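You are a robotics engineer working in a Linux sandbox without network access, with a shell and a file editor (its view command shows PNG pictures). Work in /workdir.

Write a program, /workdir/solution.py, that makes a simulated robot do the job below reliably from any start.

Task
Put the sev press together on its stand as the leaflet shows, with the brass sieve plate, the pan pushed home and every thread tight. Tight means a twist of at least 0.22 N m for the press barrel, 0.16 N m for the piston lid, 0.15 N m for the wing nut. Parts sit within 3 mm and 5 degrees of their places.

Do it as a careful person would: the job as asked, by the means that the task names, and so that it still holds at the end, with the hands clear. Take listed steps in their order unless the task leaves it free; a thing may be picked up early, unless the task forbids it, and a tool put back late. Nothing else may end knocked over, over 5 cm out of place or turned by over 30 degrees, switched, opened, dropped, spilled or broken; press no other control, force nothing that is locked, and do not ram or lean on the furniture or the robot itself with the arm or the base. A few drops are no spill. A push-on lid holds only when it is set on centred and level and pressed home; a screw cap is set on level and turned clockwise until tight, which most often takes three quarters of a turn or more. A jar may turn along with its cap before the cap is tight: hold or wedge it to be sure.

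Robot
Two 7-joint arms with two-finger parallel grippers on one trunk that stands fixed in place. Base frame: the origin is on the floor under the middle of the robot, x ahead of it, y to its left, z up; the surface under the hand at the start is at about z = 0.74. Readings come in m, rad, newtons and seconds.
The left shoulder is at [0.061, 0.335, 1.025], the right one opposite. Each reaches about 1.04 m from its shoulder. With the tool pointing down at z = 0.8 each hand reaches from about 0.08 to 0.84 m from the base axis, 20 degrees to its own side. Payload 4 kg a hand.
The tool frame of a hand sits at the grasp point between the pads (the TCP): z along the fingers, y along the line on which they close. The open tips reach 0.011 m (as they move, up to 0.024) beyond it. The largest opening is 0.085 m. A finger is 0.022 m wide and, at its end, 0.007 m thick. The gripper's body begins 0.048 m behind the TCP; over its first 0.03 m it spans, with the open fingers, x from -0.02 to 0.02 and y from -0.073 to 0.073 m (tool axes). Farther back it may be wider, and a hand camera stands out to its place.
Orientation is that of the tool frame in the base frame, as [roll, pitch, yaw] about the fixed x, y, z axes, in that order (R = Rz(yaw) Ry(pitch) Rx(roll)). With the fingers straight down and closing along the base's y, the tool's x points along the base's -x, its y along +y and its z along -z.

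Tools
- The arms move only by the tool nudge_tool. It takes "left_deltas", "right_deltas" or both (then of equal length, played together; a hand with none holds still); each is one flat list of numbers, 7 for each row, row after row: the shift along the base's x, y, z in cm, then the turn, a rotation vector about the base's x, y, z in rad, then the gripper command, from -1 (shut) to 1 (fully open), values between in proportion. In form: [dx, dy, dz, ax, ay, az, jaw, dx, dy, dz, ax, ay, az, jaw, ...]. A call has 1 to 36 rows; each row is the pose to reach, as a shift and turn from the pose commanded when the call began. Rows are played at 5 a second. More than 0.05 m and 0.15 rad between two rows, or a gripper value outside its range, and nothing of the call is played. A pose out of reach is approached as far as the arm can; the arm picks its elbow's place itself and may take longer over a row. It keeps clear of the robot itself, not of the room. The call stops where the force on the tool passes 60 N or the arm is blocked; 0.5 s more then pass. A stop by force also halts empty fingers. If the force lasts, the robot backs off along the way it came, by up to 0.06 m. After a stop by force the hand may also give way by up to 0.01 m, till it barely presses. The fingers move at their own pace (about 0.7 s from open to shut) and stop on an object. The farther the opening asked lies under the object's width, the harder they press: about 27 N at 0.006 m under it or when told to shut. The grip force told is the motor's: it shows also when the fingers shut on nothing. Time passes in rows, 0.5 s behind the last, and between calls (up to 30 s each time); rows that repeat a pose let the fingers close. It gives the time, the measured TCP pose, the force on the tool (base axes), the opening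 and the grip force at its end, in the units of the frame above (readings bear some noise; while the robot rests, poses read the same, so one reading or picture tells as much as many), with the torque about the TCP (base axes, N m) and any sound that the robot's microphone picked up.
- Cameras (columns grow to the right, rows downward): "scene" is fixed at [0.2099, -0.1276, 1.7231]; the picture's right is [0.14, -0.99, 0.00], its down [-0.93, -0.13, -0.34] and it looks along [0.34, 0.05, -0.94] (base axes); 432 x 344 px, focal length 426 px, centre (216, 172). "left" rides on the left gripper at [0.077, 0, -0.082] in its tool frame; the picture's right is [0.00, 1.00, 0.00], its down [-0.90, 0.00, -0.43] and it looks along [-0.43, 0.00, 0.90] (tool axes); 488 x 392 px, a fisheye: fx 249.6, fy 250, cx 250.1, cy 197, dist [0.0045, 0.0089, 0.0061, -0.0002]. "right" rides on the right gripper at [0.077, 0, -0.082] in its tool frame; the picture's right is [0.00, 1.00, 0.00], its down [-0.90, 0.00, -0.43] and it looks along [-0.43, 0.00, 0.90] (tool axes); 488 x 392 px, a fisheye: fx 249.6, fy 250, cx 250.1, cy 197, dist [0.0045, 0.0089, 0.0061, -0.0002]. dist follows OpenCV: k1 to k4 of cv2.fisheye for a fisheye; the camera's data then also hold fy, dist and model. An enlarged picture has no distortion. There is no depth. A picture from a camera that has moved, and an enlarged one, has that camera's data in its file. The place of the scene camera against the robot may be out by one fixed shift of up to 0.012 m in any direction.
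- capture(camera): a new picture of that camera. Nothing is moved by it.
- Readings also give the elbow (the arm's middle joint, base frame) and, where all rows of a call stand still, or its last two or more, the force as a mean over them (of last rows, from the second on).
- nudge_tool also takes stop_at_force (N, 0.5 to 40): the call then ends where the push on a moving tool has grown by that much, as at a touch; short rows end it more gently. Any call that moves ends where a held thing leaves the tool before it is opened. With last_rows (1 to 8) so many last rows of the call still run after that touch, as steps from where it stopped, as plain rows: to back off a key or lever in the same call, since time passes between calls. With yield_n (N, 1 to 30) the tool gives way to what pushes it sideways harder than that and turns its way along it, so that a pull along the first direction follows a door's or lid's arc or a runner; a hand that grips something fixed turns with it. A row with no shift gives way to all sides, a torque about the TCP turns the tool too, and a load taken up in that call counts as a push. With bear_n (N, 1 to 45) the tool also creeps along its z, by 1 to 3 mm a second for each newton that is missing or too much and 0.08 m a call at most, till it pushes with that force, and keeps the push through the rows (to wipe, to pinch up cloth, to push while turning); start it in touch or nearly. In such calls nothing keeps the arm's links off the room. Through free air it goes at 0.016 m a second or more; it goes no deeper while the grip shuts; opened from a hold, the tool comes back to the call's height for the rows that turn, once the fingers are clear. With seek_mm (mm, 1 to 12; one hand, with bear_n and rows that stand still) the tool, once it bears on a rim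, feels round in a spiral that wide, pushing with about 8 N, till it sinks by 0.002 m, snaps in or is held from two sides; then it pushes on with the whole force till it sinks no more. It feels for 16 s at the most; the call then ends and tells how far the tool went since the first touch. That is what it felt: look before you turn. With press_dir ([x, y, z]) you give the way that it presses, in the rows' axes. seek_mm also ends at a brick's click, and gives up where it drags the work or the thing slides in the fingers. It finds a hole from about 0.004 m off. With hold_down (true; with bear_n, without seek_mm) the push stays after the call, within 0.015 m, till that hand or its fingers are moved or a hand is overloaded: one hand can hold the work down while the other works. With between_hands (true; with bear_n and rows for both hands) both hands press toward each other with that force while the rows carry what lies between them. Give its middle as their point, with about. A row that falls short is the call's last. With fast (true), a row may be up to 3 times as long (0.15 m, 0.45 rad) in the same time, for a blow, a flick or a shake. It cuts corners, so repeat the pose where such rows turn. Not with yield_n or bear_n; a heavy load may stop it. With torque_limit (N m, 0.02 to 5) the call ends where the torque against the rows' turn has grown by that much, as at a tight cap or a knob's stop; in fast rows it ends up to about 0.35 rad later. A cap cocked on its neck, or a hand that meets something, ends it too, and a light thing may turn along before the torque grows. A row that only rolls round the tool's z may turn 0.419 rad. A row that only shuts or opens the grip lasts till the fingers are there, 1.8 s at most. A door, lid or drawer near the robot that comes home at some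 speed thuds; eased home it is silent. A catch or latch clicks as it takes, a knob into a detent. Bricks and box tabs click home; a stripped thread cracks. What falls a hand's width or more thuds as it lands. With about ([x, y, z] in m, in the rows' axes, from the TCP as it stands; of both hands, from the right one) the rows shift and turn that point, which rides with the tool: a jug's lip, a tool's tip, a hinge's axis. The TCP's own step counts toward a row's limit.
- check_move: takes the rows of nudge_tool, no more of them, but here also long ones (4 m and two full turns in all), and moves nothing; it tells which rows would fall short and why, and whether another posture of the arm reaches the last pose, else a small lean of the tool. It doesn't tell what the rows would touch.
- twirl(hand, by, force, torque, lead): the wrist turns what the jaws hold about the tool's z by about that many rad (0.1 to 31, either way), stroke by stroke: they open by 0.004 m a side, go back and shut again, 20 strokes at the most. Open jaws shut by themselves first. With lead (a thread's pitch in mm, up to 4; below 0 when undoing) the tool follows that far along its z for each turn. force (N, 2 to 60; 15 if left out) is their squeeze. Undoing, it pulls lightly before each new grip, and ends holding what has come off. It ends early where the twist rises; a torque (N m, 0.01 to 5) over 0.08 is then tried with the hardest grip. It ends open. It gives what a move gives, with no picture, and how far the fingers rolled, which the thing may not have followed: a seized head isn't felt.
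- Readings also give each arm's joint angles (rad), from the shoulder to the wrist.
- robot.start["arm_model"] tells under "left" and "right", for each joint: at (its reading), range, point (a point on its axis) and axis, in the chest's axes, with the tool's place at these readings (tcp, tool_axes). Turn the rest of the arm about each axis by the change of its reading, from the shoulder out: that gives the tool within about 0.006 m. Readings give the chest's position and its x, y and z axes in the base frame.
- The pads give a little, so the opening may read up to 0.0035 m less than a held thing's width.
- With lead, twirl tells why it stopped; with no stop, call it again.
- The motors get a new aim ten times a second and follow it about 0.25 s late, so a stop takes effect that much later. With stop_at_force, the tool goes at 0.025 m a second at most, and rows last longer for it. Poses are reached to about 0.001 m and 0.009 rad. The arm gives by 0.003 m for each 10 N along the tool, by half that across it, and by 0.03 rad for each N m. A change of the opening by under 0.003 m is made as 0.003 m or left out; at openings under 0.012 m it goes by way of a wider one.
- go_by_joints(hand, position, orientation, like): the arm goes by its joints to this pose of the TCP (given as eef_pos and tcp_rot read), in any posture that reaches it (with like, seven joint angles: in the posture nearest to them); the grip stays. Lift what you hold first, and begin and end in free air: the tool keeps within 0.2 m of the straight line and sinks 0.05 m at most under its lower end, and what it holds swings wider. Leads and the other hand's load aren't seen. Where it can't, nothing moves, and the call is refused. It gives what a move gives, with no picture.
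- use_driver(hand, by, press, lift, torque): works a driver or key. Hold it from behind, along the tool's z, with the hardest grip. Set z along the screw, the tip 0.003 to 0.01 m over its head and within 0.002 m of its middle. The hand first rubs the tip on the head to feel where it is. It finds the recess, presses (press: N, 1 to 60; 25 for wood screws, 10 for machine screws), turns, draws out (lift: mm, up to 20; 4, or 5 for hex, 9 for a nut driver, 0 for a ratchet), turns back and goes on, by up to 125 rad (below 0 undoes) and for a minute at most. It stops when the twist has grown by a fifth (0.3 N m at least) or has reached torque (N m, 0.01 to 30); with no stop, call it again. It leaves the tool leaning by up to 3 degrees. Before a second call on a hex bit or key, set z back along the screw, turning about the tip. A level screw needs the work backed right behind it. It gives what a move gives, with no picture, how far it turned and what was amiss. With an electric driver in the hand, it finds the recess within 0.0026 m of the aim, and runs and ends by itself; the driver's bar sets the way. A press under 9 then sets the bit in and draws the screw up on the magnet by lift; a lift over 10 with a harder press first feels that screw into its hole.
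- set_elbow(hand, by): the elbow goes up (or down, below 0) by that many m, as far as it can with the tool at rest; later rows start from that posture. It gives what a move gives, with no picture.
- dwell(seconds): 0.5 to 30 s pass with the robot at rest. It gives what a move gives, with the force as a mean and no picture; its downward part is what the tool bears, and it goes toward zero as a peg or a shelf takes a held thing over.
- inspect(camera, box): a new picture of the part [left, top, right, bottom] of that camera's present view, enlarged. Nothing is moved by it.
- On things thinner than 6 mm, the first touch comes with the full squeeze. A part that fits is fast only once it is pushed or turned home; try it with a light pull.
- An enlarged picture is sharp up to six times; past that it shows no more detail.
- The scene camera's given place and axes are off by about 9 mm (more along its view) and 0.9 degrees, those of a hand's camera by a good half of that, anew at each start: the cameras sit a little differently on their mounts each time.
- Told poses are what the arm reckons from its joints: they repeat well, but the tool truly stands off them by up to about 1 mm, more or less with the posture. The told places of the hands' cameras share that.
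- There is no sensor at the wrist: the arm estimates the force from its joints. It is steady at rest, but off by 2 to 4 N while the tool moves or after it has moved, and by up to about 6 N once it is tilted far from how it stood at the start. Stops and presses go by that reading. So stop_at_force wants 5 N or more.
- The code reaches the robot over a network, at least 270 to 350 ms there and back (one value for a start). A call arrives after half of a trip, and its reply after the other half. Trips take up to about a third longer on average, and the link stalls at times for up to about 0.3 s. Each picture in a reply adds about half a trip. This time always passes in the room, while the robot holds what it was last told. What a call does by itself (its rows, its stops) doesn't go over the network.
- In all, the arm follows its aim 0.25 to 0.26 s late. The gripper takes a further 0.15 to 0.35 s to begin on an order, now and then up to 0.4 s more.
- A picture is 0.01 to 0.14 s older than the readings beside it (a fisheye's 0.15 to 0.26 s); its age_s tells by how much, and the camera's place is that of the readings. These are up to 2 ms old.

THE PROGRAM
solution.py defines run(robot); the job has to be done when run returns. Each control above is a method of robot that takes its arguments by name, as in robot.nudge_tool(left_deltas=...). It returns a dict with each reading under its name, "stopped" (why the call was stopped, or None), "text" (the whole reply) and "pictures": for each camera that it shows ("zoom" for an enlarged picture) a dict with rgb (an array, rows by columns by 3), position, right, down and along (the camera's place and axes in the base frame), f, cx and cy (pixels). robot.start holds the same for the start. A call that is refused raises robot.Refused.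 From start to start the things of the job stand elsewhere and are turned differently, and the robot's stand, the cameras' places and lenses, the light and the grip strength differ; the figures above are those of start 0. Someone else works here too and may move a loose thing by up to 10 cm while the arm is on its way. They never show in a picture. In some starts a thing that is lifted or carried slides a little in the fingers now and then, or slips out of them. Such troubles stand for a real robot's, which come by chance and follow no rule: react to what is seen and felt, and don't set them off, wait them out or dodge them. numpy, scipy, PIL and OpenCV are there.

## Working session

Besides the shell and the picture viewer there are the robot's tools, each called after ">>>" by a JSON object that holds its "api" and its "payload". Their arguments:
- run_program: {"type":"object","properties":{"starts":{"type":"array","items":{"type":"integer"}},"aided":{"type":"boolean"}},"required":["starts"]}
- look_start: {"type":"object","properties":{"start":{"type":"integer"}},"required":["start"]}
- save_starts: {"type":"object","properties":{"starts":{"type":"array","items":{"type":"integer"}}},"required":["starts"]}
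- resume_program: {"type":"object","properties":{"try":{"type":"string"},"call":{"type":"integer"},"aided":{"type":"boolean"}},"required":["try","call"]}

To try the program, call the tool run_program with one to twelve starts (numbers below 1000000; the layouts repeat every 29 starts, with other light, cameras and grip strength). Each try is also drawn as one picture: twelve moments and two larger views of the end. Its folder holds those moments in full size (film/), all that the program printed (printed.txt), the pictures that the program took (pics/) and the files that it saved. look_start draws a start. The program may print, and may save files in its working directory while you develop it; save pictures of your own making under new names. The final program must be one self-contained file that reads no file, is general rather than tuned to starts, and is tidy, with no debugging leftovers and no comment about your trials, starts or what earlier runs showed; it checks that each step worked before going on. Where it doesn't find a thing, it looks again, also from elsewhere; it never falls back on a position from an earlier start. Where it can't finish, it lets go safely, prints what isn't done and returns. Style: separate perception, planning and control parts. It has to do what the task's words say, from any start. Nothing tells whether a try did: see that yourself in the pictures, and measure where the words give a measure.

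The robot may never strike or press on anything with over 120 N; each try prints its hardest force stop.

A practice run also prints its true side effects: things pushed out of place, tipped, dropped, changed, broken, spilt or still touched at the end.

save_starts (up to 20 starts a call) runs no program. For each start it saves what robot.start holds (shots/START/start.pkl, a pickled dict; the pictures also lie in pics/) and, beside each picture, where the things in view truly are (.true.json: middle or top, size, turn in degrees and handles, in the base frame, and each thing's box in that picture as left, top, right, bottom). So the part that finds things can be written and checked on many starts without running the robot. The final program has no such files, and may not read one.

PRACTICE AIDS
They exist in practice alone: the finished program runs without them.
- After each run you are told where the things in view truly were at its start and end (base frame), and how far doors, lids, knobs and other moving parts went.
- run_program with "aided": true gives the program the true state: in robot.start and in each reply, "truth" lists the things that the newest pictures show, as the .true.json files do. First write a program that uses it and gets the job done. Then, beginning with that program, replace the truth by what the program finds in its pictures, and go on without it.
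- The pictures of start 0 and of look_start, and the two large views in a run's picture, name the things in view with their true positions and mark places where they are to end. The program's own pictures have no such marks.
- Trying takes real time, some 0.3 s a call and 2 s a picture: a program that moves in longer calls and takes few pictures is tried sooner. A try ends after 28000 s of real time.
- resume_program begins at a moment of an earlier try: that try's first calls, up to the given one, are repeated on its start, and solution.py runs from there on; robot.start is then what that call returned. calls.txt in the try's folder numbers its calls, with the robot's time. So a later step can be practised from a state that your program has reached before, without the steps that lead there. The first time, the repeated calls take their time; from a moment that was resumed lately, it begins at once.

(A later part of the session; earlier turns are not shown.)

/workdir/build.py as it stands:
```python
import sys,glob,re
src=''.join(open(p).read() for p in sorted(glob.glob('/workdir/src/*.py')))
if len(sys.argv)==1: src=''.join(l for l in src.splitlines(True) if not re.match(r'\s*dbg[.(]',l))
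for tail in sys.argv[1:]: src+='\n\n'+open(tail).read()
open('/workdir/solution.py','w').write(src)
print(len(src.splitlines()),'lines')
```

>>> {"api": "run_program", "payload": {"starts": [100,101,102], "aided": true}}

```text
start 100: the program ran to its end; ended at 453 s after 93 calls; force stops 0; side effects: none; picture: runs/092_start100/film.png
truly, at the start (base frame, m): press stand middle [0.625, 0.042, 0.777], turned -113.0 degrees; catch pan middle [0.679, 0.331, 0.771], turned -151.0 degrees; lugged cup middle [0.555, 0.331, 0.762], turned -34.0 degrees; brass sieve plate middle [0.605, 0.215, 0.759], turned -87.0 degrees; crank middle [0.572, -0.298, 0.759], turned -3.0 degrees; press barrel middle [0.651, -0.13, 0.787], turned -90.0 degrees; piston lid middle [0.674, -0.218, 0.779], turned -177.0 degrees; wing nut middle [0.473, -0.139, 0.747], turned 151.0 degrees; barrel board middle [0.606, -0.18, 0.748], turned -90.0 degrees; cup and plate board middle [0.612, 0.276, 0.749], turned -87.0 degrees; steel slot plate middle [0.68, 0.219, 0.759], turned -87.0 degrees
truly, at the end (base frame, m): press stand middle [0.625, 0.042, 0.777], turned -113.0 degrees; catch pan middle [0.679, 0.331, 0.771], turned -151.0 degrees; lugged cup middle [0.555, 0.331, 0.762], turned -34.0 degrees; brass sieve plate middle [0.605, 0.215, 0.759], turned -87.0 degrees; crank middle [0.572, -0.298, 0.759], turned -3.0 degrees; press barrel middle [0.651, -0.13, 0.787], turned -90.0 degrees; piston lid middle [0.674, -0.218, 0.779], turned -177.0 degrees; wing nut middle [0.473, -0.139, 0.747], turned 151.0 degrees; cup and plate board middle [0.612, 0.276, 0.749], turned -87.0 degrees; barrel board middle [0.606, -0.18, 0.748], turned -90.0 degrees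; steel slot plate middle [0.68, 0.219, 0.759], turned -87.0 degrees
1 the left wrist has bent over [-0.19  0.77 -0.3   1.83  1.41 -0.45 -0.74]
  recovered 3 [-0.16  0.12 -0.02  1.52  0.    1.5   0.14] False
4 the left wrist has bent over [-0.83  0.38 -0.83  1.87 -3.02 -0.48  0.28]
  recovered 3 [-0.14  0.12  0.    1.53  0.    1.5   0.14] False
7 the left wrist has bent over [ 0.95  0.71  0.42  1.91 -0.96 -0.27  2.9 ]
  recovered 3 [-0.09  0.12  0.06  1.53 -0.01  1.5   0.16] False
10 the left wrist has bent over [ 0.74  0.72  0.69  1.94 -1.06 -0.16  1.97]
  recovered 3 [-0.06  0.12  0.09  1.52 -0.01  1.5   0.16] False
11 the left wrist has bent over [-0.52  0.88 -0.96  1.87 -0.95 -0.05 -1.35]
  recovered 3 [-0.21  0.12 -0.08  1.52  0.01  1.5   0.13] False
12 the left wrist has bent over [-0.44  0.8  -0.75  1.96  0.8  -0.18 -2.51]
  recovered 3 [-0.16  0.12 -0.01  1.52  0.    1.5   0.14] False

start 101: the program ran to its end; ended at 416 s after 96 calls; force stops 0; side effects: none; picture: runs/092_start101/film.png
truly, at the start (base frame, m): press stand middle [0.675, -0.006, 0.777], turned 120.0 degrees; catch pan middle [0.659, 0.275, 0.771], turned -90.0 degrees; lugged cup middle [0.511, 0.264, 0.762], turned 175.0 degrees; brass sieve plate middle [0.606, 0.16, 0.759], turned -90.0 degrees; crank middle [0.525, -0.239, 0.769], turned -179.0 degrees; press barrel middle [0.642, -0.154, 0.775], turned -78.0 degrees; piston lid middle [0.697, -0.236, 0.779], turned 161.0 degrees; wing nut middle [0.581, -0.345, 0.748], turned 129.0 degrees; cup and plate board middle [0.616, 0.22, 0.749], turned -90.0 degrees; barrel board middle [0.606, -0.23, 0.748], turned -90.0 degrees; steel slot plate middle [0.681, 0.16, 0.759], turned -90.0 degrees
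truly, at the end (base frame, m): press stand middle [0.675, -0.006, 0.777], turned 120.0 degrees; catch pan middle [0.659, 0.275, 0.771], turned -90.0 degrees; lugged cup middle [0.511, 0.264, 0.762], turned 175.0 degrees; brass sieve plate middle [0.606, 0.16, 0.759], turned -90.0 degrees; crank middle [0.525, -0.239, 0.769], turned -179.0 degrees; press barrel middle [0.642, -0.154, 0.775], turned -78.0 degrees; piston lid middle [0.697, -0.236, 0.779], turned 161.0 degrees; wing nut middle [0.581, -0.345, 0.748], turned 129.0 degrees; barrel board middle [0.606, -0.23, 0.748], turned -90.0 degrees; cup and plate board middle [0.616, 0.22, 0.749], turned -90.0 degrees
3 the left wrist has bent over [-0.04  0.55 -0.43  2.04  1.46 -0.23 -2.06]
  recovered 3 [-0.06  0.12  0.1   1.53 -0.01  1.5   0.16] False
4 the left wrist has bent over [-0.56  0.7  -0.78  1.99 -0.63 -0.   -0.81]
  recovered 3 [-0.19  0.12 -0.05  1.52  0.01  1.5   0.13] False
7 the left wrist has bent over [ 0.46  0.65  0.26  1.98 -0.75 -0.41  2.15]
  recovered 3 [-0.1   0.12  0.05  1.53 -0.01  1.49  0.16] False
8 the left wrist has bent over [ 0.06  0.67 -0.11  1.94  1.25 -0.42 -0.9 ]
  recovered 3 [-0.2   0.12 -0.06  1.53  0.01  1.49  0.13] False
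9 the left wrist has bent over [-0.22  0.63 -0.06  2.1   0.95 -0.6  -0.65]
  recovered 3 [-0.17  0.12 -0.04  1.53  0.    1.49  0.13] False

start 102: the program ran to its end; ended at 278 s after 81 calls; force stops 0; side effects: none; picture: runs/092_start102/film.png
truly, at the start (base frame, m): press stand middle [0.579, 0.054, 0.777], turned -91.0 degrees; catch pan middle [0.657, 0.316, 0.771], turned -94.0 degrees; lugged cup middle [0.517, 0.206, 0.762], turned -102.0 degrees; brass sieve plate middle [0.596, 0.205, 0.759], turned -94.0 degrees; crank middle [0.567, -0.191, 0.769], turned 167.0 degrees; press barrel middle [0.59, -0.089, 0.775], turned 43.0 degrees; piston lid middle [0.654, -0.199, 0.779], turned -13.0 degrees; wing nut middle [0.507, -0.264, 0.757], turned -43.0 degrees; cup and plate board middle [0.611, 0.264, 0.749], turned -94.0 degrees; steel slot plate middle [0.671, 0.199, 0.759], turned -94.0 degrees; barrel board middle [0.606, -0.18, 0.748], turned -90.0 degrees; press leaflet middle [0.878, 0.086, 0.873], turned -96.0 degrees
truly, at the end (base frame, m): press stand middle [0.579, 0.054, 0.777], turned -91.0 degrees; catch pan middle [0.657, 0.316, 0.771], turned -94.0 degrees; lugged cup middle [0.517, 0.206, 0.762], turned -102.0 degrees; brass sieve plate middle [0.596, 0.205, 0.759], turned -94.0 degrees; crank middle [0.567, -0.191, 0.769], turned 167.0 degrees; press barrel middle [0.59, -0.089, 0.775], turned 43.0 degrees; piston lid middle [0.654, -0.199, 0.779], turned -13.0 degrees; wing nut middle [0.507, -0.264, 0.757], turned -43.0 degrees; cup and plate board middle [0.611, 0.264, 0.749], turned -94.0 degrees; barrel board middle [0.606, -0.18, 0.748], turned -90.0 degrees; steel slot plate middle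 [0.671, 0.199, 0.759], turned -94.0 degrees
3 the left wrist has bent over [-0.02  0.5  -0.34  2.23  0.99 -0.4  -1.28]
  recovered 3 [-0.21  0.12 -0.07  1.52  0.    1.5   0.14] False
7 the left wrist has bent over [ 1.04  0.61  0.78  2.32 -0.76 -0.25  3.  ]
  recovered 3 [-0.12  0.12  0.03  1.52 -0.01  1.5   0.15] False
```

>>> {"api": "resume_program", "payload": {"try": "088_start142", "call": 370}}

```text
start 142: the program ran to its end; ended at 1071 s after 4 calls; force stops 0; side effects: none; picture: runs/093_start142/film.png
truly, at the start (base frame, m): press stand middle [0.658, 0.005, 0.777], turned 171.0 degrees; catch pan middle [0.659, 0.275, 0.771], turned -90.0 degrees; lugged cup middle [0.515, 0.257, 0.762], turned -104.0 degrees; brass sieve plate middle [0.606, 0.16, 0.759], turned -90.0 degrees; crank middle [0.538, -0.255, 0.769], turned 173.0 degrees; press barrel middle [0.696, -0.167, 0.775], turned 129.0 degrees; piston lid middle [0.698, -0.336, 0.779], turned -3.0 degrees; wing nut middle [0.504, -0.305, 0.757], turned 127.0 degrees; cup and plate board middle [0.616, 0.22, 0.749], turned -90.0 degrees; barrel board middle [0.606, -0.228, 0.748], turned -99.0 degrees; steel slot plate middle [0.681, 0.16, 0.759], turned -90.0 degrees
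truly, at the end (base frame, m): press stand middle [0.643, 0.005, 0.777], turned 172.0 degrees; catch pan middle [0.64, -0.013, 0.769], turned 172.0 degrees; lugged cup middle [0.639, -0.023, 0.808], turned 172.0 degrees; brass sieve plate middle [0.639, -0.023, 0.805], turned -112.0 degrees; crank middle [0.538, -0.255, 0.769], turned 173.0 degrees; press barrel middle [0.399, -0.001, 0.777], turned -78.0 degrees; piston lid middle [0.703, -0.301, 0.779], turned 82.0 degrees; wing nut middle [0.505, -0.307, 0.757], turned 127.0 degrees; cup and plate board middle [0.616, 0.22, 0.749], turned -90.0 degrees; barrel board middle [0.606, -0.228, 0.748], turned -99.0 degrees
now [ 3.06 -0.92  1.65  1.24  0.93  1.66 -0.68] [ 0.55  0.53  0.    1.22 -0.02  1.36 -0.04] [ 0.3911 -0.346   1.2839] [ 0.513 -0.046  1.022] [ 0.02  0.04 -1.  ]
True
recovered [-0.12  0.12  0.03  1.53  0.    1.5   0.14] [-0.13  0.12  0.    1.53  0.01  1.49  0.13] [ 0.1079 -0.341   1.4432] [ 0.42 -0.38  1.11] [ 0.   -0.01 -1.  ]
```

```bash
cd /workdir && python build.py && python lint.py && python -c "import ast;ast.parse(open('solution.py').read())" && grep -c dbg solution.py; cp solution.py final_094.py; rm -rf bak_094; cp -r src bak_094; diff final_088.py solution.py | head -220
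```

```text
2615 lines
0
86a87,91
> def upright_over(base, pose):
>     """The pose stood upright on the vertical through another's origin, with its height and heading."""
>     return shift(*base[:2, 3], pose[2, 3]) @ turn(Z * heading(pose[:, 0]))
> 
> 
1300c1305,1307
<     cost = (12 * np.maximum(0.03 - slack, 0) + 0.04 * np.abs(kinematics.roll(tools))
---
>     twist, bend, roll = np.abs(kinematics.posture(tools)[2:])
>     near_flip = np.maximum(twist - 1.1, 0) * np.clip((0.85 - bend) / 0.3, 0, 1)
>     cost = (12 * np.maximum(0.03 - slack, 0) + 0.04 * roll + 0.6 * near_flip
1584a1592,1594
> TWIST_STEP = 0.5
> 
> 
1637c1647
<         """Whether the wrist has bent over to its other side, where the plans do not hold."""
---
>         """Whether the wrist has bent over to its other side."""
1640a1651,1655
>     def astray(self):
>         """Whether the arm has left the posture that the plans count on."""
>         return self.flipped or np.abs(self.joints - self.kinematics.joints(self.pose)).max() > 1.6
> 
>     @property
1671c1686,1687
<         """Moves along a path through free air."""
---
>         """Moves along a path through free air. Left to itself the elbow swings out to spare the forearm
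>         a twist, until the wrist bends over; so a twist is made in parts, with the elbow raised after each."""
1673,1674c1689,1691
<             turns = [np.linalg.norm(rotvec_between(self.pose, pose)) for pose in path[:36]]
<             count = max(1, int(np.argmax(np.append(turns, np.pi) > 1.9)))
---
>             turns = np.array([np.linalg.norm(rotvec_between(self.pose, pose)) for pose in path[:36]])
>             twists = self.kinematics.posture([self.pose, *path[:36]])[2]
>             count = max(1, int(np.argmax([*(turns > 1.9) | (np.abs(twists[1:] - twists[0]) > TWIST_STEP), True])))
1682c1699
<                 if np.linalg.norm(self.reading("contact_force")) < 10 and not self.flipped:
---
>                 if np.linalg.norm(self.reading("contact_force")) < 10 and not self.astray:
1685a1703,1704
>             if self.flipped:
>                 raise Trouble(f"the {self.side} wrist has bent over")
1748,1751c1767,1769
<     def unflip(self):
<         """High over the table, unrolls the hand, bends the wrist back through straight and untwists
<         the forearm."""
<         wrist, outward = self.kinematics.wrist, self.kinematics.outward
---
>     def recover(self):
>         """Lifts the hand high over the table and brings the arm back into its usual posture."""
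>         wrist = self.kinematics.wrist
1755a1774,1782
>         try:
>             self.unwind(shift(z=0.05) @ self.rest)
>         except Trouble:
>             self.unflip()
>             self.unwind(shift(z=0.05) @ self.rest)
> 
>     def unflip(self):
>         """Unrolls the hand, bends the wrist back through straight and untwists the forearm."""
>         outward = self.kinematics.outward
1757,1758c1784,1786
<         bend = swing(self.pose[:3, 2], self.forearm)
<         self.swivel(bend + 0.5 * unit(bend))
---
>         if self.flipped:
>             bend = swing(self.pose[:3, 2], self.forearm)
>             self.swivel(bend + 0.5 * unit(bend))
1858,1859c1886,1887
<         if arm.flipped:
<             arm.unflip()
---
>         if arm.astray:
>             arm.recover()
2048c2076,2080
<         self.go(arm, move.source @ grasp.tool @ shift(z=-APPROACH), move.opening)
---
>         try:
>             self.go(arm, move.source @ grasp.tool @ shift(z=-APPROACH), move.opening)
>         except Trouble:
>             self.misses.append(move.source @ grasp.tool)
>             raise
2194a2227,2228
>         if arm.astray:
>             arm.recover()
2215a2250
>     straightenings = 8
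2418c2453
<         upright = shift(*self.things["lid"].pose[:2, 3], nut.pose[2, 3]) @ turn(Z * heading(nut.pose[:, 0]))
---
>         upright = upright_over(self.things["lid"].pose, nut.pose)
2508,2516c2543,2545
<         if not barrel.fitted:
<             return
<         parts = [barrel, lid] if lid.fitted or self.is_set_on(lid) else [barrel]
<         middle = apply(barrel.pose, 0.057 * Z)
<         for _ in range(3):
<             views = []
<             for _ in range(2):
<                 views.append(self.look(middle, 0.075, views, distance=0.27, slant=0.7, at=parts[-1]))
<             lean = press_lean(self.stand.pose, [part.body for part in parts], views)
---
>         parts = [barrel, lid] if lid.fitted or barrel.fitted and self.is_set_on(lid) else [barrel]
>         while barrel.fitted:
>             lean = self.lean_of(parts)
2518a2548,2549
>             if not self.straightenings:
>                 raise Trouble("the press leans")
2519a2551
>             self.straightenings -= 1
2521c2553,2564
<         raise Trouble("the press leans")
---
> 
>     def lean_of(self, parts):
>         """Looks how the parts on the cup lean against the stand, and notes them as they should stand."""
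>         stand, views = self.stand, []
>         for _ in range(2):
>             views.append(self.look(apply(stand.pose, 0.124 * Z), 0.075, views, distance=0.27, slant=0.7, at=parts[-1]))
>         seen = refine(stand.shape, stand.pose, views, (2.5, 1.5, 1), self.bodies(stand), STILL)
>         self.move_press(shift(*(seen - stand.pose)[:3, 3]))
>         for part in {*parts, *self.fitted()} - {self.things["pan"]}:
>             part.pose = upright_over(stand.pose, part.pose)
>         lean = press_lean(stand.pose, [part.body for part in parts], views)
>         return lean
2532a2576,2577
>             if count and step == self.install and self.things["cup"].fitted:
>                 self.attempt(self.review, tries=1)
2534,2535d2578
<                 if count and step == self.install and self.things["cup"].fitted:
<                     self.review()
```

>>> {"api": "run_program", "payload": {"starts": [147,148,149,150,151,152,153,154]}}

```text
start 147: the program ran to its end; ended at 1949 s after 675 calls; force stops 0; side effects: none; picture: runs/094_start147/film.png
truly, at the start (base frame, m): press stand middle [0.642, 0.049, 0.777], turned -112.0 degrees; catch pan middle [0.786, 0.332, 0.771], turned -153.0 degrees; lugged cup middle [0.621, 0.334, 0.762], turned 42.0 degrees; brass sieve plate middle [0.706, 0.21, 0.759], turned -90.0 degrees; crank middle [0.614, -0.138, 0.758], turned 154.0 degrees; press barrel middle [0.696, -0.103, 0.775], turned -161.0 degrees; piston lid middle [0.81, -0.252, 0.779], turned -77.0 degrees; wing nut middle [0.622, -0.325, 0.747], turned 25.0 degrees; cup and plate board middle [0.716, 0.27, 0.749], turned -90.0 degrees; steel slot plate middle [0.781, 0.21, 0.759], turned -90.0 degrees; barrel board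 middle [0.706, -0.18, 0.748], turned -90.0 degrees
truly, at the end (base frame, m): press stand middle [0.628, 0.049, 0.777], turned -113.0 degrees; catch pan middle [0.644, 0.042, 0.769], turned -113.0 degrees; lugged cup middle [0.653, 0.038, 0.808], turned -114.0 degrees; crank middle [0.637, 0.013, 0.941], turned -123.0 degrees; press barrel middle [0.653, 0.038, 0.844], turned -76.0 degrees; piston lid middle [0.653, 0.038, 0.904], turned -33.0 degrees; wing nut middle [0.653, 0.038, 0.944], turned -102.0 degrees; cup and plate board middle [0.716, 0.27, 0.749], turned -90.0 degrees
Putting the crank aside.
Looking for the crank.
The press is assembled.

start 148: the program ran to its end; ended at 1707 s after 603 calls; force stops 0; side effects: none; picture: runs/094_start148/film.png
truly, at the start (base frame, m): press stand middle [0.642, 0.105, 0.777], turned -13.0 degrees; catch pan middle [0.759, 0.375, 0.771], turned -90.0 degrees; lugged cup middle [0.61, 0.3, 0.762], turned 62.0 degrees; brass sieve plate middle [0.706, 0.26, 0.759], turned -90.0 degrees; crank middle [0.651, -0.263, 0.764], turned -90.0 degrees; press barrel middle [0.76, -0.046, 0.775], turned -133.0 degrees; piston lid middle [0.725, -0.177, 0.779], turned -127.0 degrees; wing nut middle [0.613, -0.269, 0.747], turned -54.0 degrees; cup and plate board middle [0.716, 0.32, 0.749], turned -90.0 degrees; barrel board middle [0.706, -0.13, 0.748], turned -90.0 degrees; steel slot plate middle [0.781, 0.26, 0.759], turned -90.0 degrees
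truly, at the end (base frame, m): press stand middle [0.642, 0.105, 0.777], turned -13.0 degrees; catch pan middle [0.647, 0.122, 0.769], turned -13.0 degrees; lugged cup middle [0.648, 0.132, 0.808], turned -14.0 degrees; crank middle [0.618, 0.134, 0.941], turned 175.0 degrees; press barrel middle [0.648, 0.132, 0.844], turned -94.0 degrees; piston lid middle [0.648, 0.132, 0.904], turned 85.0 degrees; wing nut middle [0.648, 0.132, 0.944], turned -144.0 degrees; cup and plate board middle [0.716, 0.32, 0.749], turned -90.0 degrees
Trouble: the crank does not sit on its seat.
The press is assembled.

start 149: the program ran to its end; ended at 2048 s after 742 calls; force stops 0; side effects: none; picture: runs/094_start149/film.png
truly, at the start (base frame, m): press stand middle [0.671, 0.031, 0.777], turned 92.0 degrees; catch pan middle [0.659, 0.325, 0.771], turned -90.0 degrees; lugged cup middle [0.519, 0.218, 0.762], turned -73.0 degrees; brass sieve plate middle [0.606, 0.21, 0.759], turned -90.0 degrees; crank middle [0.579, -0.202, 0.769], turned -79.0 degrees; press barrel middle [0.575, -0.116, 0.775], turned 13.0 degrees; piston lid middle [0.768, -0.226, 0.759], turned 100.0 degrees; wing nut middle [0.586, -0.311, 0.747], turned 133.0 degrees; cup and plate board middle [0.616, 0.27, 0.749], turned -90.0 degrees; steel slot plate middle [0.681, 0.21, 0.759], turned -90.0 degrees; barrel board middle [0.591, -0.187, 0.748], turned -84.0 degrees
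truly, at the end (base frame, m): press stand middle [0.671, 0.031, 0.777], turned 92.0 degrees; catch pan middle [0.653, 0.031, 0.769], turned 92.0 degrees; lugged cup middle [0.644, 0.03, 0.808], turned -89.0 degrees; crank middle [0.632, 0.002, 0.941], turned -114.0 degrees; press barrel middle [0.644, 0.03, 0.844], turned -65.0 degrees; piston lid middle [0.644, 0.03, 0.904], turned 67.0 degrees; wing nut middle [0.644, 0.03, 0.944], turned 71.0 degrees; cup and plate board middle [0.616, 0.27, 0.749], turned -90.0 degrees; barrel board middle [0.591, -0.187, 0.748], turned -84.0 degrees; steel slot plate middle [0.681, 0.21, 0.759], turned -90.0 degrees
Trouble: the lid could not be taken.
Putting the wing nut aside.
The press is assembled.

start 150: the program ran to its end; ended at 1695 s after 595 calls; force stops 0; side effects: none; picture: runs/094_start150/film.png
truly, at the start (base frame, m): press stand middle [0.586, -0.045, 0.777], turned -102.0 degrees; catch pan middle [0.661, 0.233, 0.771], turned -92.0 degrees; lugged cup middle [0.549, 0.221, 0.762], turned -92.0 degrees; brass sieve plate middle [0.604, 0.12, 0.759], turned -92.0 degrees; crank middle [0.461, -0.341, 0.759], turned 52.0 degrees; press barrel middle [0.62, -0.191, 0.775], turned -74.0 degrees; piston lid middle [0.721, -0.308, 0.779], turned -43.0 degrees; wing nut middle [0.568, -0.314, 0.757], turned 73.0 degrees; cup and plate board middle [0.616, 0.179, 0.749], turned -92.0 degrees; barrel board middle [0.606, -0.28, 0.748], turned -90.0 degrees; steel slot plate middle [0.679, 0.117, 0.759], turned -92.0 degrees
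truly, at the end (base frame, m): press stand middle [0.586, -0.045, 0.777], turned -102.0 degrees; catch pan middle [0.603, -0.048, 0.769], turned -102.0 degrees; lugged cup middle [0.613, -0.05, 0.808], turned -103.0 degrees; crank middle [0.592, -0.072, 0.941], turned -135.0 degrees; press barrel middle [0.613, -0.05, 0.844], turned 15.0 degrees; piston lid middle [0.613, -0.05, 0.904], turned 136.0 degrees; wing nut middle [0.613, -0.05, 0.944], turned 40.0 degrees; barrel board middle [0.606, -0.28, 0.748], turned -90.0 degrees; cup and plate board middle [0.616, 0.179, 0.749], turned -92.0 degrees
Looking for the lid.
The press is assembled.

start 151: the program ran to its end; ended at 1650 s after 564 calls; force stops 0; side effects: none; picture: runs/094_start151/film.png
truly, at the start (base frame, m): press stand middle [0.561, 0.063, 0.777], turned 81.0 degrees; catch pan middle [0.66, 0.329, 0.771], turned -92.0 degrees; lugged cup middle [0.514, 0.272, 0.762], turned 56.0 degrees; brass sieve plate middle [0.602, 0.216, 0.759], turned -92.0 degrees; crank middle [0.534, -0.15, 0.774], turned 158.0 degrees; press barrel middle [0.674, -0.08, 0.775], turned -18.0 degrees; piston lid middle [0.653, -0.228, 0.79], turned -93.0 degrees; wing nut middle [0.499, -0.26, 0.749], turned 162.0 degrees; barrel board middle [0.611, -0.176, 0.748], turned -93.0 degrees; cup and plate board middle [0.614, 0.276, 0.749], turned -92.0 degrees; steel slot plate middle [0.676, 0.213, 0.759], turned -92.0 degrees
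truly, at the end (base frame, m): press stand middle [0.561, 0.063, 0.777], turned 81.0 degrees; catch pan middle [0.544, 0.066, 0.769], turned 81.0 degrees; lugged cup middle [0.534, 0.066, 0.808], turned -100.0 degrees; crank middle [0.527, 0.096, 0.941], turned 103.0 degrees; press barrel middle [0.534, 0.066, 0.844], turned 83.0 degrees; piston lid middle [0.534, 0.066, 0.904], turned -76.0 degrees; wing nut middle [0.534, 0.066, 0.944], turned 162.0 degrees; cup and plate board middle [0.614, 0.276, 0.749], turned -92.0 degrees; barrel board middle [0.611, -0.176, 0.748], turned -93.0 degrees; steel slot plate middle [0.676, 0.213, 0.759], turned -92.0 degrees
Putting the wing nut aside.
The press is assembled.

start 152: the program ran to its end; ended at 1968 s after 686 calls; force stops 0; side effects: none; picture: runs/094_start152/film.png
truly, at the start (base frame, m): press stand middle [0.697, -0.065, 0.777], turned -14.0 degrees; catch pan middle [0.719, 0.216, 0.771], turned -121.0 degrees; lugged cup middle [0.597, 0.219, 0.762], turned -93.0 degrees; brass sieve plate middle [0.65, 0.116, 0.759], turned -93.0 degrees; crank middle [0.555, -0.263, 0.77], turned -164.0 degrees; press barrel middle [0.662, -0.209, 0.775], turned -149.0 degrees; piston lid middle [0.744, -0.326, 0.779], turned -7.0 degrees; wing nut middle [0.63, -0.361, 0.757], turned -73.0 degrees; cup and plate board middle [0.663, 0.175, 0.749], turned -93.0 degrees; barrel board middle [0.656, -0.28, 0.748], turned -90.0 degrees; steel slot plate middle [0.725, 0.112, 0.759], turned -93.0 degrees
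truly, at the end (base frame, m): press stand middle [0.657, -0.078, 0.777], turned -15.0 degrees; catch pan middle [0.662, -0.061, 0.769], turned -15.0 degrees; lugged cup middle [0.664, -0.052, 0.808], turned -16.0 degrees; crank middle [0.684, -0.075, 0.941], turned -49.0 degrees; press barrel middle [0.664, -0.052, 0.844], turned 137.0 degrees; piston lid middle [0.664, -0.052, 0.904], turned 131.0 degrees; wing nut middle [0.664, -0.052, 0.944], turned -6.0 degrees; barrel board middle [0.656, -0.28, 0.748], turned -90.0 degrees; cup and plate board middle [0.663, 0.175, 0.749], turned -93.0 degrees
Putting the barrel aside.
Looking for the barrel.
Looking for the lid.
Trouble: the right arm was stopped: stopped in row 6 (right hand): the held thing left the tool; the commanded pose is now the measured one.
Looking for the wing nut.
The press is assembled.

start 153: the program ran to its end; ended at 1816 s after 622 calls; force stops 0; side effects: none; picture: runs/094_start153/film.png
truly, at the start (base frame, m): press stand middle [0.612, -0.073, 0.777], turned -76.0 degrees; catch pan middle [0.709, 0.225, 0.771], turned -90.0 degrees; lugged cup middle [0.556, 0.07, 0.759], turned -23.0 degrees; brass sieve plate middle [0.656, 0.11, 0.759], turned -90.0 degrees; crank middle [0.598, -0.271, 0.776], turned 152.0 degrees; press barrel middle [0.706, -0.224, 0.775], turned 108.0 degrees; piston lid middle [0.689, -0.322, 0.779], turned 95.0 degrees; wing nut middle [0.655, -0.429, 0.747], turned 146.0 degrees; cup and plate board middle [0.666, 0.17, 0.749], turned -90.0 degrees; barrel board middle [0.652, -0.289, 0.748], turned -93.0 degrees; steel slot plate middle [0.731, 0.11, 0.759], turned -90.0 degrees
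truly, at the end (base frame, m): press stand middle [0.612, -0.073, 0.777], turned -76.0 degrees; catch pan middle [0.63, -0.07, 0.769], turned -76.0 degrees; lugged cup middle [0.639, -0.066, 0.808], turned 103.0 degrees; brass sieve plate middle [0.638, -0.065, 0.805], turned -106.0 degrees; crank middle [0.624, -0.04, 0.941], turned 118.0 degrees; press barrel middle [0.639, -0.066, 0.844], turned -52.0 degrees; piston lid middle [0.639, -0.066, 0.904], turned -151.0 degrees; wing nut middle [0.639, -0.066, 0.944], turned -114.0 degrees; barrel board middle [0.652, -0.289, 0.748], turned -93.0 degrees
Trouble: the right arm was stopped: stopped in row 6 (right hand): the held thing left the tool; the commanded pose is now the measured one.
Trouble: the right arm was stopped: stopped in row 10 (right hand): the held thing left the tool; the commanded pose is now the measured one.
Looking for the barrel.
The press is assembled.

start 154: the program ran to its end; ended at 2331 s after 855 calls; force stops 0; side effects: none; picture: runs/094_start154/film.png
truly, at the start (base frame, m): press stand middle [0.683, -0.105, 0.777], turned -84.0 degrees; catch pan middle [0.705, 0.163, 0.771], turned -96.0 degrees; lugged cup middle [0.56, 0.144, 0.762], turned 72.0 degrees; brass sieve plate middle [0.64, 0.054, 0.759], turned -96.0 degrees; crank middle [0.522, -0.286, 0.759], turned -109.0 degrees; press barrel middle [0.704, -0.255, 0.775], turned 130.0 degrees; piston lid middle [0.769, -0.387, 0.779], turned 50.0 degrees; wing nut middle [0.655, -0.483, 0.747], turned 169.0 degrees; cup and plate board middle [0.656, 0.112, 0.749], turned -96.0 degrees; steel slot plate middle [0.714, 0.046, 0.759], turned -96.0 degrees; barrel board middle [0.656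, -0.33, 0.748], turned -90.0 degrees
truly, at the end (base frame, m): press stand middle [0.649, -0.106, 0.777], turned -84.0 degrees; catch pan middle [0.667, -0.105, 0.769], turned -84.0 degrees; lugged cup middle [0.676, -0.103, 0.808], turned 95.0 degrees; crank middle [0.664, -0.131, 0.941], turned -115.0 degrees; press barrel middle [0.676, -0.103, 0.844], turned 105.0 degrees; piston lid middle [0.676, -0.103, 0.904], turned 156.0 degrees; wing nut middle [0.676, -0.103, 0.944], turned -136.0 degrees; barrel board middle [0.656, -0.33, 0.748], turned -90.0 degrees
Trouble: the right arm was stopped: stopped in row 4 (right hand): the held thing left the tool; the commanded pose is now the measured one.
Looking for the barrel.
Trouble: the left arm was stopped: stopped in row 5 (left hand): the held thing left the tool; the commanded pose is now the measured one.
Looking for the lid.
Looking for the wing nut.
Trouble: the right arm was stopped: stopped in row 4 (right hand): the held thing left the tool; the commanded pose is now the measured one.
Looking for the wing nut.
Trouble: the right arm was stopped: stopped in row 9 (right hand): the held thing left the tool; the commanded pose is now the measured one.
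Looking for the wing nut.
Trouble: the right arm was stopped: stopped in row 6 (right hand): the held thing left the tool; the commanded pose is now the measured one.
Looking for the wing nut.
The press is assembled.
```

View /workdir/runs/094_start154/film.png

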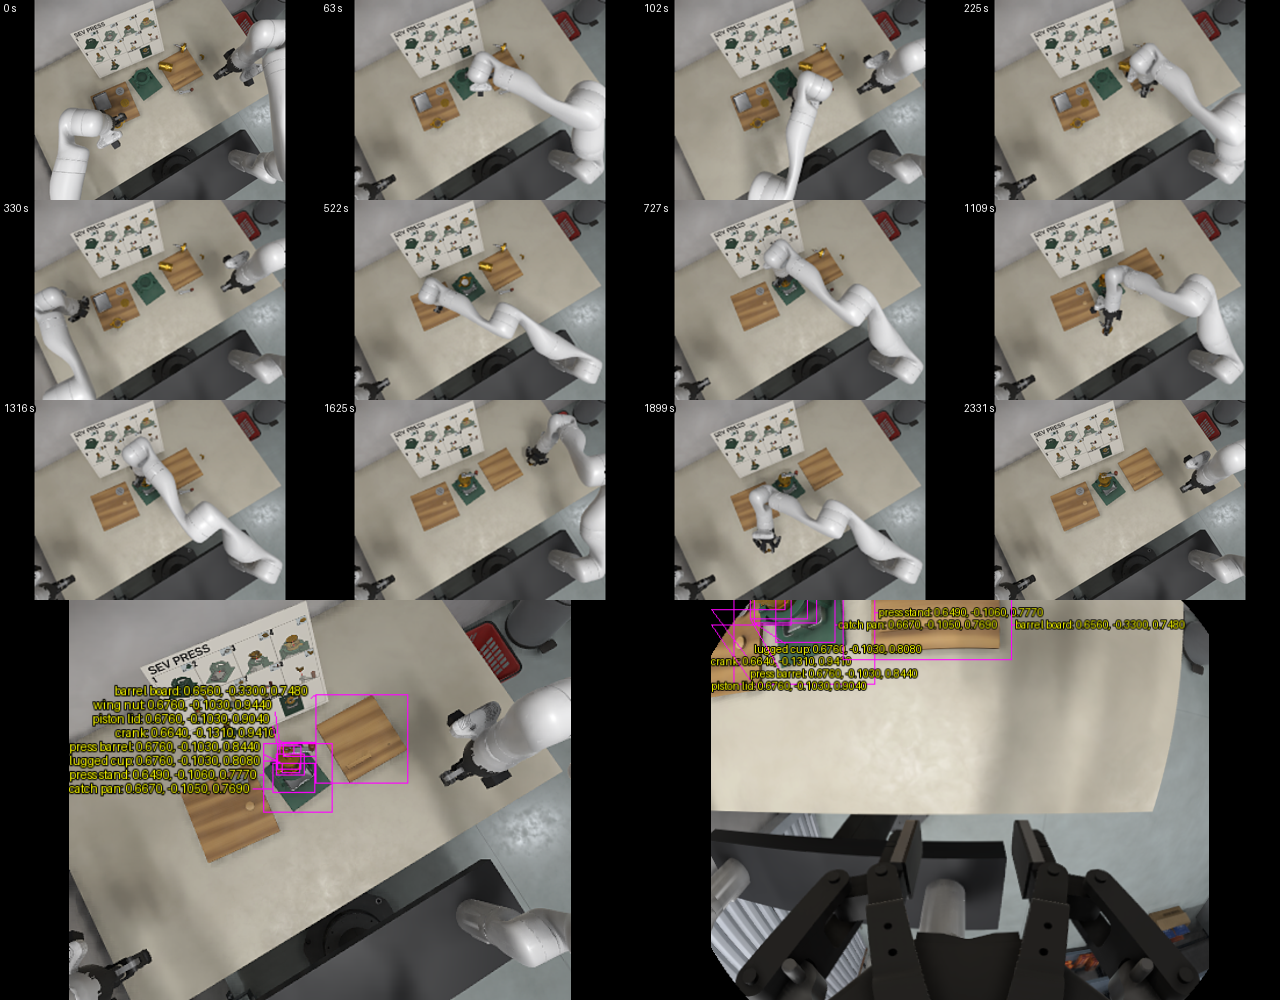

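>>> {"api": "run_program", "payload": {"starts": [155,156,157,158,159,160,161,162]}}

```text
start 155: the program ran to its end; ended at 1764 s after 608 calls; force stops 0; side effects: none; picture: runs/095_start155/film.png
truly, at the start (base frame, m): press stand middle [0.591, -0.115, 0.777], turned 89.0 degrees; catch pan middle [0.695, 0.174, 0.771], turned -91.0 degrees; lugged cup middle [0.558, 0.123, 0.762], turned 0.0 degrees; brass sieve plate middle [0.639, 0.06, 0.759], turned -91.0 degrees; crank middle [0.538, -0.45, 0.759], turned -27.0 degrees; press barrel middle [0.653, -0.257, 0.775], turned 178.0 degrees; piston lid middle [0.716, -0.426, 0.77], turned -8.0 degrees; wing nut middle [0.541, -0.325, 0.747], turned 75.0 degrees; steel slot plate middle [0.714, 0.058, 0.759], turned -91.0 degrees; cup and plate board middle [0.65, 0.119, 0.749], turned -91.0 degrees; barrel board middle [0.656, -0.33, 0.748], turned -90.0 degrees
truly, at the end (base frame, m): press stand middle [0.591, -0.115, 0.777], turned 89.0 degrees; catch pan middle [0.574, -0.115, 0.769], turned 89.0 degrees; lugged cup middle [0.564, -0.113, 0.808], turned -91.0 degrees; crank middle [0.562, -0.083, 0.941], turned 93.0 degrees; press barrel middle [0.564, -0.113, 0.844], turned -125.0 degrees; piston lid middle [0.564, -0.113, 0.904], turned 95.0 degrees; wing nut middle [0.564, -0.113, 0.944], turned -125.0 degrees; barrel board middle [0.656, -0.33, 0.748], turned -90.0 degrees
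Looking for the lid.
Putting the wing nut aside.
The press is assembled.

start 156: the program ran to its end; ended at 1971 s after 668 calls; force stops 0; side effects: none; picture: runs/095_start156/film.png
truly, at the start (base frame, m): press stand middle [0.655, -0.01, 0.777], turned -78.0 degrees; catch pan middle [0.706, 0.262, 0.771], turned -89.0 degrees; lugged cup middle [0.567, 0.249, 0.762], turned -175.0 degrees; brass sieve plate middle [0.655, 0.146, 0.759], turned -89.0 degrees; crank middle [0.582, -0.259, 0.769], turned 99.0 degrees; press barrel middle [0.652, -0.18, 0.775], turned -13.0 degrees; piston lid middle [0.738, -0.171, 0.779], turned 129.0 degrees; wing nut middle [0.556, -0.373, 0.747], turned 114.0 degrees; barrel board middle [0.657, -0.227, 0.748], turned -87.0 degrees; cup and plate board middle [0.664, 0.206, 0.749], turned -89.0 degrees; steel slot plate middle [0.73, 0.148, 0.759], turned -89.0 degrees
truly, at the end (base frame, m): press stand middle [0.612, -0.007, 0.777], turned -78.0 degrees; catch pan middle [0.629, -0.003, 0.769], turned -78.0 degrees; lugged cup middle [0.639, -0.001, 0.808], turned 102.0 degrees; crank middle [0.649, -0.029, 0.941], turned -70.0 degrees; press barrel middle [0.639, -0.001, 0.844], turned -18.0 degrees; piston lid middle [0.639, -0.001, 0.904], turned 111.0 degrees; wing nut middle [0.639, -0.001, 0.944], turned -61.0 degrees; barrel board middle [0.657, -0.227, 0.748], turned -87.0 degrees; cup and plate board middle [0.664, 0.206, 0.749], turned -89.0 degrees
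Looking for the lid.
The press is assembled.

start 157: the program ran to its end; ended at 2198 s after 794 calls; force stops 0; side effects: none; picture: runs/095_start157/film.png
truly, at the start (base frame, m): press stand middle [0.643, 0.044, 0.777], turned 123.0 degrees; catch pan middle [0.659, 0.325, 0.771], turned -90.0 degrees; lugged cup middle [0.548, 0.31, 0.762], turned -90.0 degrees; brass sieve plate middle [0.606, 0.21, 0.759], turned -90.0 degrees; crank middle [0.568, -0.295, 0.765], turned 155.0 degrees; press barrel middle [0.672, -0.113, 0.775], turned 25.0 degrees; piston lid middle [0.665, -0.236, 0.779], turned 170.0 degrees; wing nut middle [0.47, -0.263, 0.747], turned 107.0 degrees; barrel board middle [0.606, -0.18, 0.748], turned -90.0 degrees; cup and plate board middle [0.616, 0.27, 0.749], turned -90.0 degrees; steel slot plate middle [0.681, 0.21, 0.759], turned -90.0 degrees
truly, at the end (base frame, m): press stand middle [0.643, 0.044, 0.777], turned 123.0 degrees; catch pan middle [0.629, 0.034, 0.769], turned 123.0 degrees; lugged cup middle [0.62, 0.03, 0.808], turned -58.0 degrees; crank middle [0.596, 0.048, 0.941], turned 142.0 degrees; press barrel middle [0.62, 0.03, 0.844], turned 78.0 degrees; piston lid middle [0.62, 0.03, 0.904], turned -37.0 degrees; wing nut middle [0.62, 0.03, 0.944], turned 176.0 degrees; cup and plate board middle [0.616, 0.27, 0.749], turned -90.0 degrees; barrel board middle [0.606, -0.18, 0.748], turned -90.0 degrees; steel slot plate middle [0.681, 0.21, 0.759], turned -90.0 degrees
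Looking for the lid.
Trouble: the right arm was stopped: stopped in row 9 (right hand): the held thing left the tool; the commanded pose is now the measured one.
Looking for the crank.
Trouble: the right arm was stopped: stopped in row 4 (right hand): the held thing left the tool; the commanded pose is now the measured one.
Looking for the crank.
Trouble: the right arm was stopped: stopped in row 15 (right hand): the held thing left the tool; the commanded pose is now the measured one.
Looking for the crank.
The press is assembled.

start 158: the program ran to its end; ended at 1691 s after 576 calls; force stops 0; side effects: none; picture: runs/095_start158/film.png
truly, at the start (base frame, m): press stand middle [0.625, 0.042, 0.777], turned -113.0 degrees; catch pan middle [0.679, 0.331, 0.771], turned -151.0 degrees; lugged cup middle [0.555, 0.331, 0.762], turned -34.0 degrees; brass sieve plate middle [0.605, 0.215, 0.759], turned -87.0 degrees; crank middle [0.571, -0.299, 0.759], turned -3.0 degrees; press barrel middle [0.651, -0.13, 0.787], turned -90.0 degrees; piston lid middle [0.674, -0.218, 0.779], turned -177.0 degrees; wing nut middle [0.473, -0.14, 0.747], turned 151.0 degrees; barrel board middle [0.606, -0.18, 0.748], turned -90.0 degrees; cup and plate board middle [0.612, 0.276, 0.749], turned -87.0 degrees; steel slot plate middle [0.68, 0.219, 0.759], turned -87.0 degrees
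truly, at the end (base frame, m): press stand middle [0.611, 0.04, 0.777], turned -113.0 degrees; catch pan middle [0.627, 0.032, 0.769], turned -113.0 degrees; lugged cup middle [0.636, 0.03, 0.808], turned -114.0 degrees; crank middle [0.659, 0.05, 0.941], turned 42.0 degrees; press barrel middle [0.636, 0.03, 0.844], turned -83.0 degrees; piston lid middle [0.637, 0.03, 0.904], turned 133.0 degrees; wing nut middle [0.637, 0.03, 0.944], turned 12.0 degrees; cup and plate board middle [0.612, 0.276, 0.749], turned -87.0 degrees; barrel board middle [0.606, -0.18, 0.748], turned -90.0 degrees; steel slot plate middle [0.68, 0.219, 0.759], turned -87.0 degrees
Putting the wing nut aside.
The press is assembled.

start 159: the program ran to its end; ended at 1858 s after 655 calls; force stops 0; side effects: none; picture: runs/095_start159/film.png
truly, at the start (base frame, m): press stand middle [0.675, -0.006, 0.777], turned 120.0 degrees; catch pan middle [0.659, 0.275, 0.771], turned -90.0 degrees; lugged cup middle [0.511, 0.264, 0.762], turned 175.0 degrees; brass sieve plate middle [0.606, 0.16, 0.759], turned -90.0 degrees; crank middle [0.525, -0.239, 0.769], turned -179.0 degrees; press barrel middle [0.642, -0.154, 0.775], turned -78.0 degrees; piston lid middle [0.697, -0.236, 0.779], turned 161.0 degrees; wing nut middle [0.581, -0.345, 0.748], turned 129.0 degrees; barrel board middle [0.606, -0.23, 0.748], turned -90.0 degrees; cup and plate board middle [0.616, 0.22, 0.749], turned -90.0 degrees; steel slot plate middle [0.681, 0.16, 0.759], turned -90.0 degrees
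truly, at the end (base frame, m): press stand middle [0.661, -0.006, 0.777], turned 119.0 degrees; catch pan middle [0.646, -0.015, 0.769], turned 119.0 degrees; lugged cup middle [0.637, -0.019, 0.808], turned 118.0 degrees; crank middle [0.627, 0.01, 0.941], turned 108.0 degrees; press barrel middle [0.637, -0.019, 0.844], turned -37.0 degrees; piston lid middle [0.637, -0.019, 0.904], turned 110.0 degrees; wing nut middle [0.637, -0.019, 0.944], turned 54.0 degrees; barrel board middle [0.606, -0.23, 0.748], turned -90.0 degrees; cup and plate board middle [0.616, 0.22, 0.749], turned -90.0 degrees
Looking for the lid.
Putting the wing nut aside.
The press is assembled.

start 160: the program ran to its end; ended at 1874 s after 680 calls; force stops 0; side effects: none; picture: runs/095_start160/film.png
truly, at the start (base frame, m): press stand middle [0.579, 0.054, 0.777], turned -91.0 degrees; catch pan middle [0.657, 0.316, 0.771], turned -94.0 degrees; lugged cup middle [0.517, 0.206, 0.762], turned -102.0 degrees; brass sieve plate middle [0.596, 0.205, 0.759], turned -94.0 degrees; crank middle [0.567, -0.191, 0.769], turned 167.0 degrees; press barrel middle [0.59, -0.089, 0.775], turned 43.0 degrees; piston lid middle [0.654, -0.199, 0.779], turned -13.0 degrees; wing nut middle [0.507, -0.264, 0.757], turned -43.0 degrees; barrel board middle [0.606, -0.18, 0.748], turned -90.0 degrees; cup and plate board middle [0.611, 0.264, 0.749], turned -94.0 degrees; steel slot plate middle [0.671, 0.199, 0.759], turned -94.0 degrees
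truly, at the end (base frame, m): press stand middle [0.579, 0.054, 0.777], turned -92.0 degrees; catch pan middle [0.597, 0.054, 0.769], turned -92.0 degrees; lugged cup middle [0.606, 0.053, 0.808], turned -92.0 degrees; crank middle [0.592, 0.079, 0.941], turned 118.0 degrees; press barrel middle [0.606, 0.053, 0.844], turned -107.0 degrees; piston lid middle [0.606, 0.053, 0.904], turned -61.0 degrees; wing nut middle [0.606, 0.053, 0.944], turned -33.0 degrees; cup and plate board middle [0.611, 0.264, 0.749], turned -94.0 degrees; barrel board middle [0.605, -0.174, 0.748], turned -92.0 degrees; steel slot plate middle [0.671, 0.199, 0.759], turned -94.0 degrees
Trouble: the left arm was stopped: stopped in row 4 (left hand): the held thing left the tool; the commanded pose is now the measured one.
Trouble: the right arm was stopped: stopped in row 6 (right hand): the held thing left the tool; the commanded pose is now the measured one.
Looking for the wing nut.
The press is assembled.

start 161: the program ran to its end; ended at 2508 s after 901 calls; force stops 0; side effects: none; picture: runs/095_start161/film.png
truly, at the start (base frame, m): press stand middle [0.639, 0.008, 0.777], turned -92.0 degrees; catch pan middle [0.709, 0.275, 0.771], turned -90.0 degrees; lugged cup middle [0.598, 0.26, 0.762], turned -90.0 degrees; brass sieve plate middle [0.656, 0.16, 0.759], turned -90.0 degrees; crank middle [0.518, -0.282, 0.765], turned -27.0 degrees; press barrel middle [0.782, -0.073, 0.765], turned -129.0 degrees; piston lid middle [0.729, -0.285, 0.779], turned 165.0 degrees; wing nut middle [0.611, -0.283, 0.757], turned -73.0 degrees; barrel board middle [0.647, -0.234, 0.748], turned -94.0 degrees; cup and plate board middle [0.666, 0.22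, 0.749], turned -90.0 degrees; steel slot plate middle [0.731, 0.16, 0.759], turned -90.0 degrees
truly, at the end (base frame, m): press stand middle [0.575, -0.027, 0.777], turned -91.0 degrees; catch pan middle [0.593, -0.028, 0.769], turned -91.0 degrees; lugged cup middle [0.603, -0.028, 0.808], turned -92.0 degrees; crank middle [0.583, -0.005, 0.941], turned 130.0 degrees; press barrel middle [0.603, -0.028, 0.844], turned -88.0 degrees; piston lid middle [0.603, -0.028, 0.904], turned -49.0 degrees; wing nut middle [0.603, -0.028, 0.944], turned -178.0 degrees; barrel board middle [0.647, -0.234, 0.748], turned -94.0 degrees; cup and plate board middle [0.666, 0.22, 0.749], turned -90.0 degrees
Trouble: the right arm was stopped: stopped in row 14 (right hand): the held thing left the tool; the commanded pose is now the measured one.
Looking for the wing nut.
Putting the wing nut aside.
Trouble: the right arm was stopped: stopped in row 9 (right hand): the held thing left the tool; the commanded pose is now the measured one.
Looking for the wing nut.
Putting the wing nut aside.
The press is assembled.

start 162: the program ran to its end; ended at 1641 s after 576 calls; force stops 0; side effects: none; picture: runs/095_start162/film.png
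truly, at the start (base frame, m): press stand middle [0.703, 0.045, 0.777], turned 100.0 degrees; catch pan middle [0.797, 0.322, 0.771], turned -88.0 degrees; lugged cup middle [0.661, 0.305, 0.762], turned -11.0 degrees; brass sieve plate middle [0.748, 0.205, 0.759], turned -88.0 degrees; crank middle [0.676, -0.298, 0.759], turned 158.0 degrees; press barrel middle [0.847, -0.158, 0.775], turned -101.0 degrees; piston lid middle [0.782, -0.28, 0.769], turned 93.0 degrees; wing nut middle [0.708, -0.205, 0.757], turned 171.0 degrees; cup and plate board middle [0.756, 0.265, 0.749], turned -88.0 degrees; steel slot plate middle [0.823, 0.208, 0.759], turned -88.0 degrees; barrel board middle [0.756, -0.18, 0.748], turned -90.0 degrees
truly, at the end (base frame, m): press stand middle [0.679, 0.045, 0.777], turned 98.0 degrees; catch pan middle [0.661, 0.042, 0.769], turned 98.0 degrees; lugged cup middle [0.652, 0.041, 0.808], turned -83.0 degrees; crank middle [0.632, 0.017, 0.941], turned -130.0 degrees; press barrel middle [0.652, 0.041, 0.844], turned -40.0 degrees; piston lid middle [0.651, 0.041, 0.904], turned -39.0 degrees; wing nut middle [0.651, 0.041, 0.944], turned -161.0 degrees
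The press is assembled.
```

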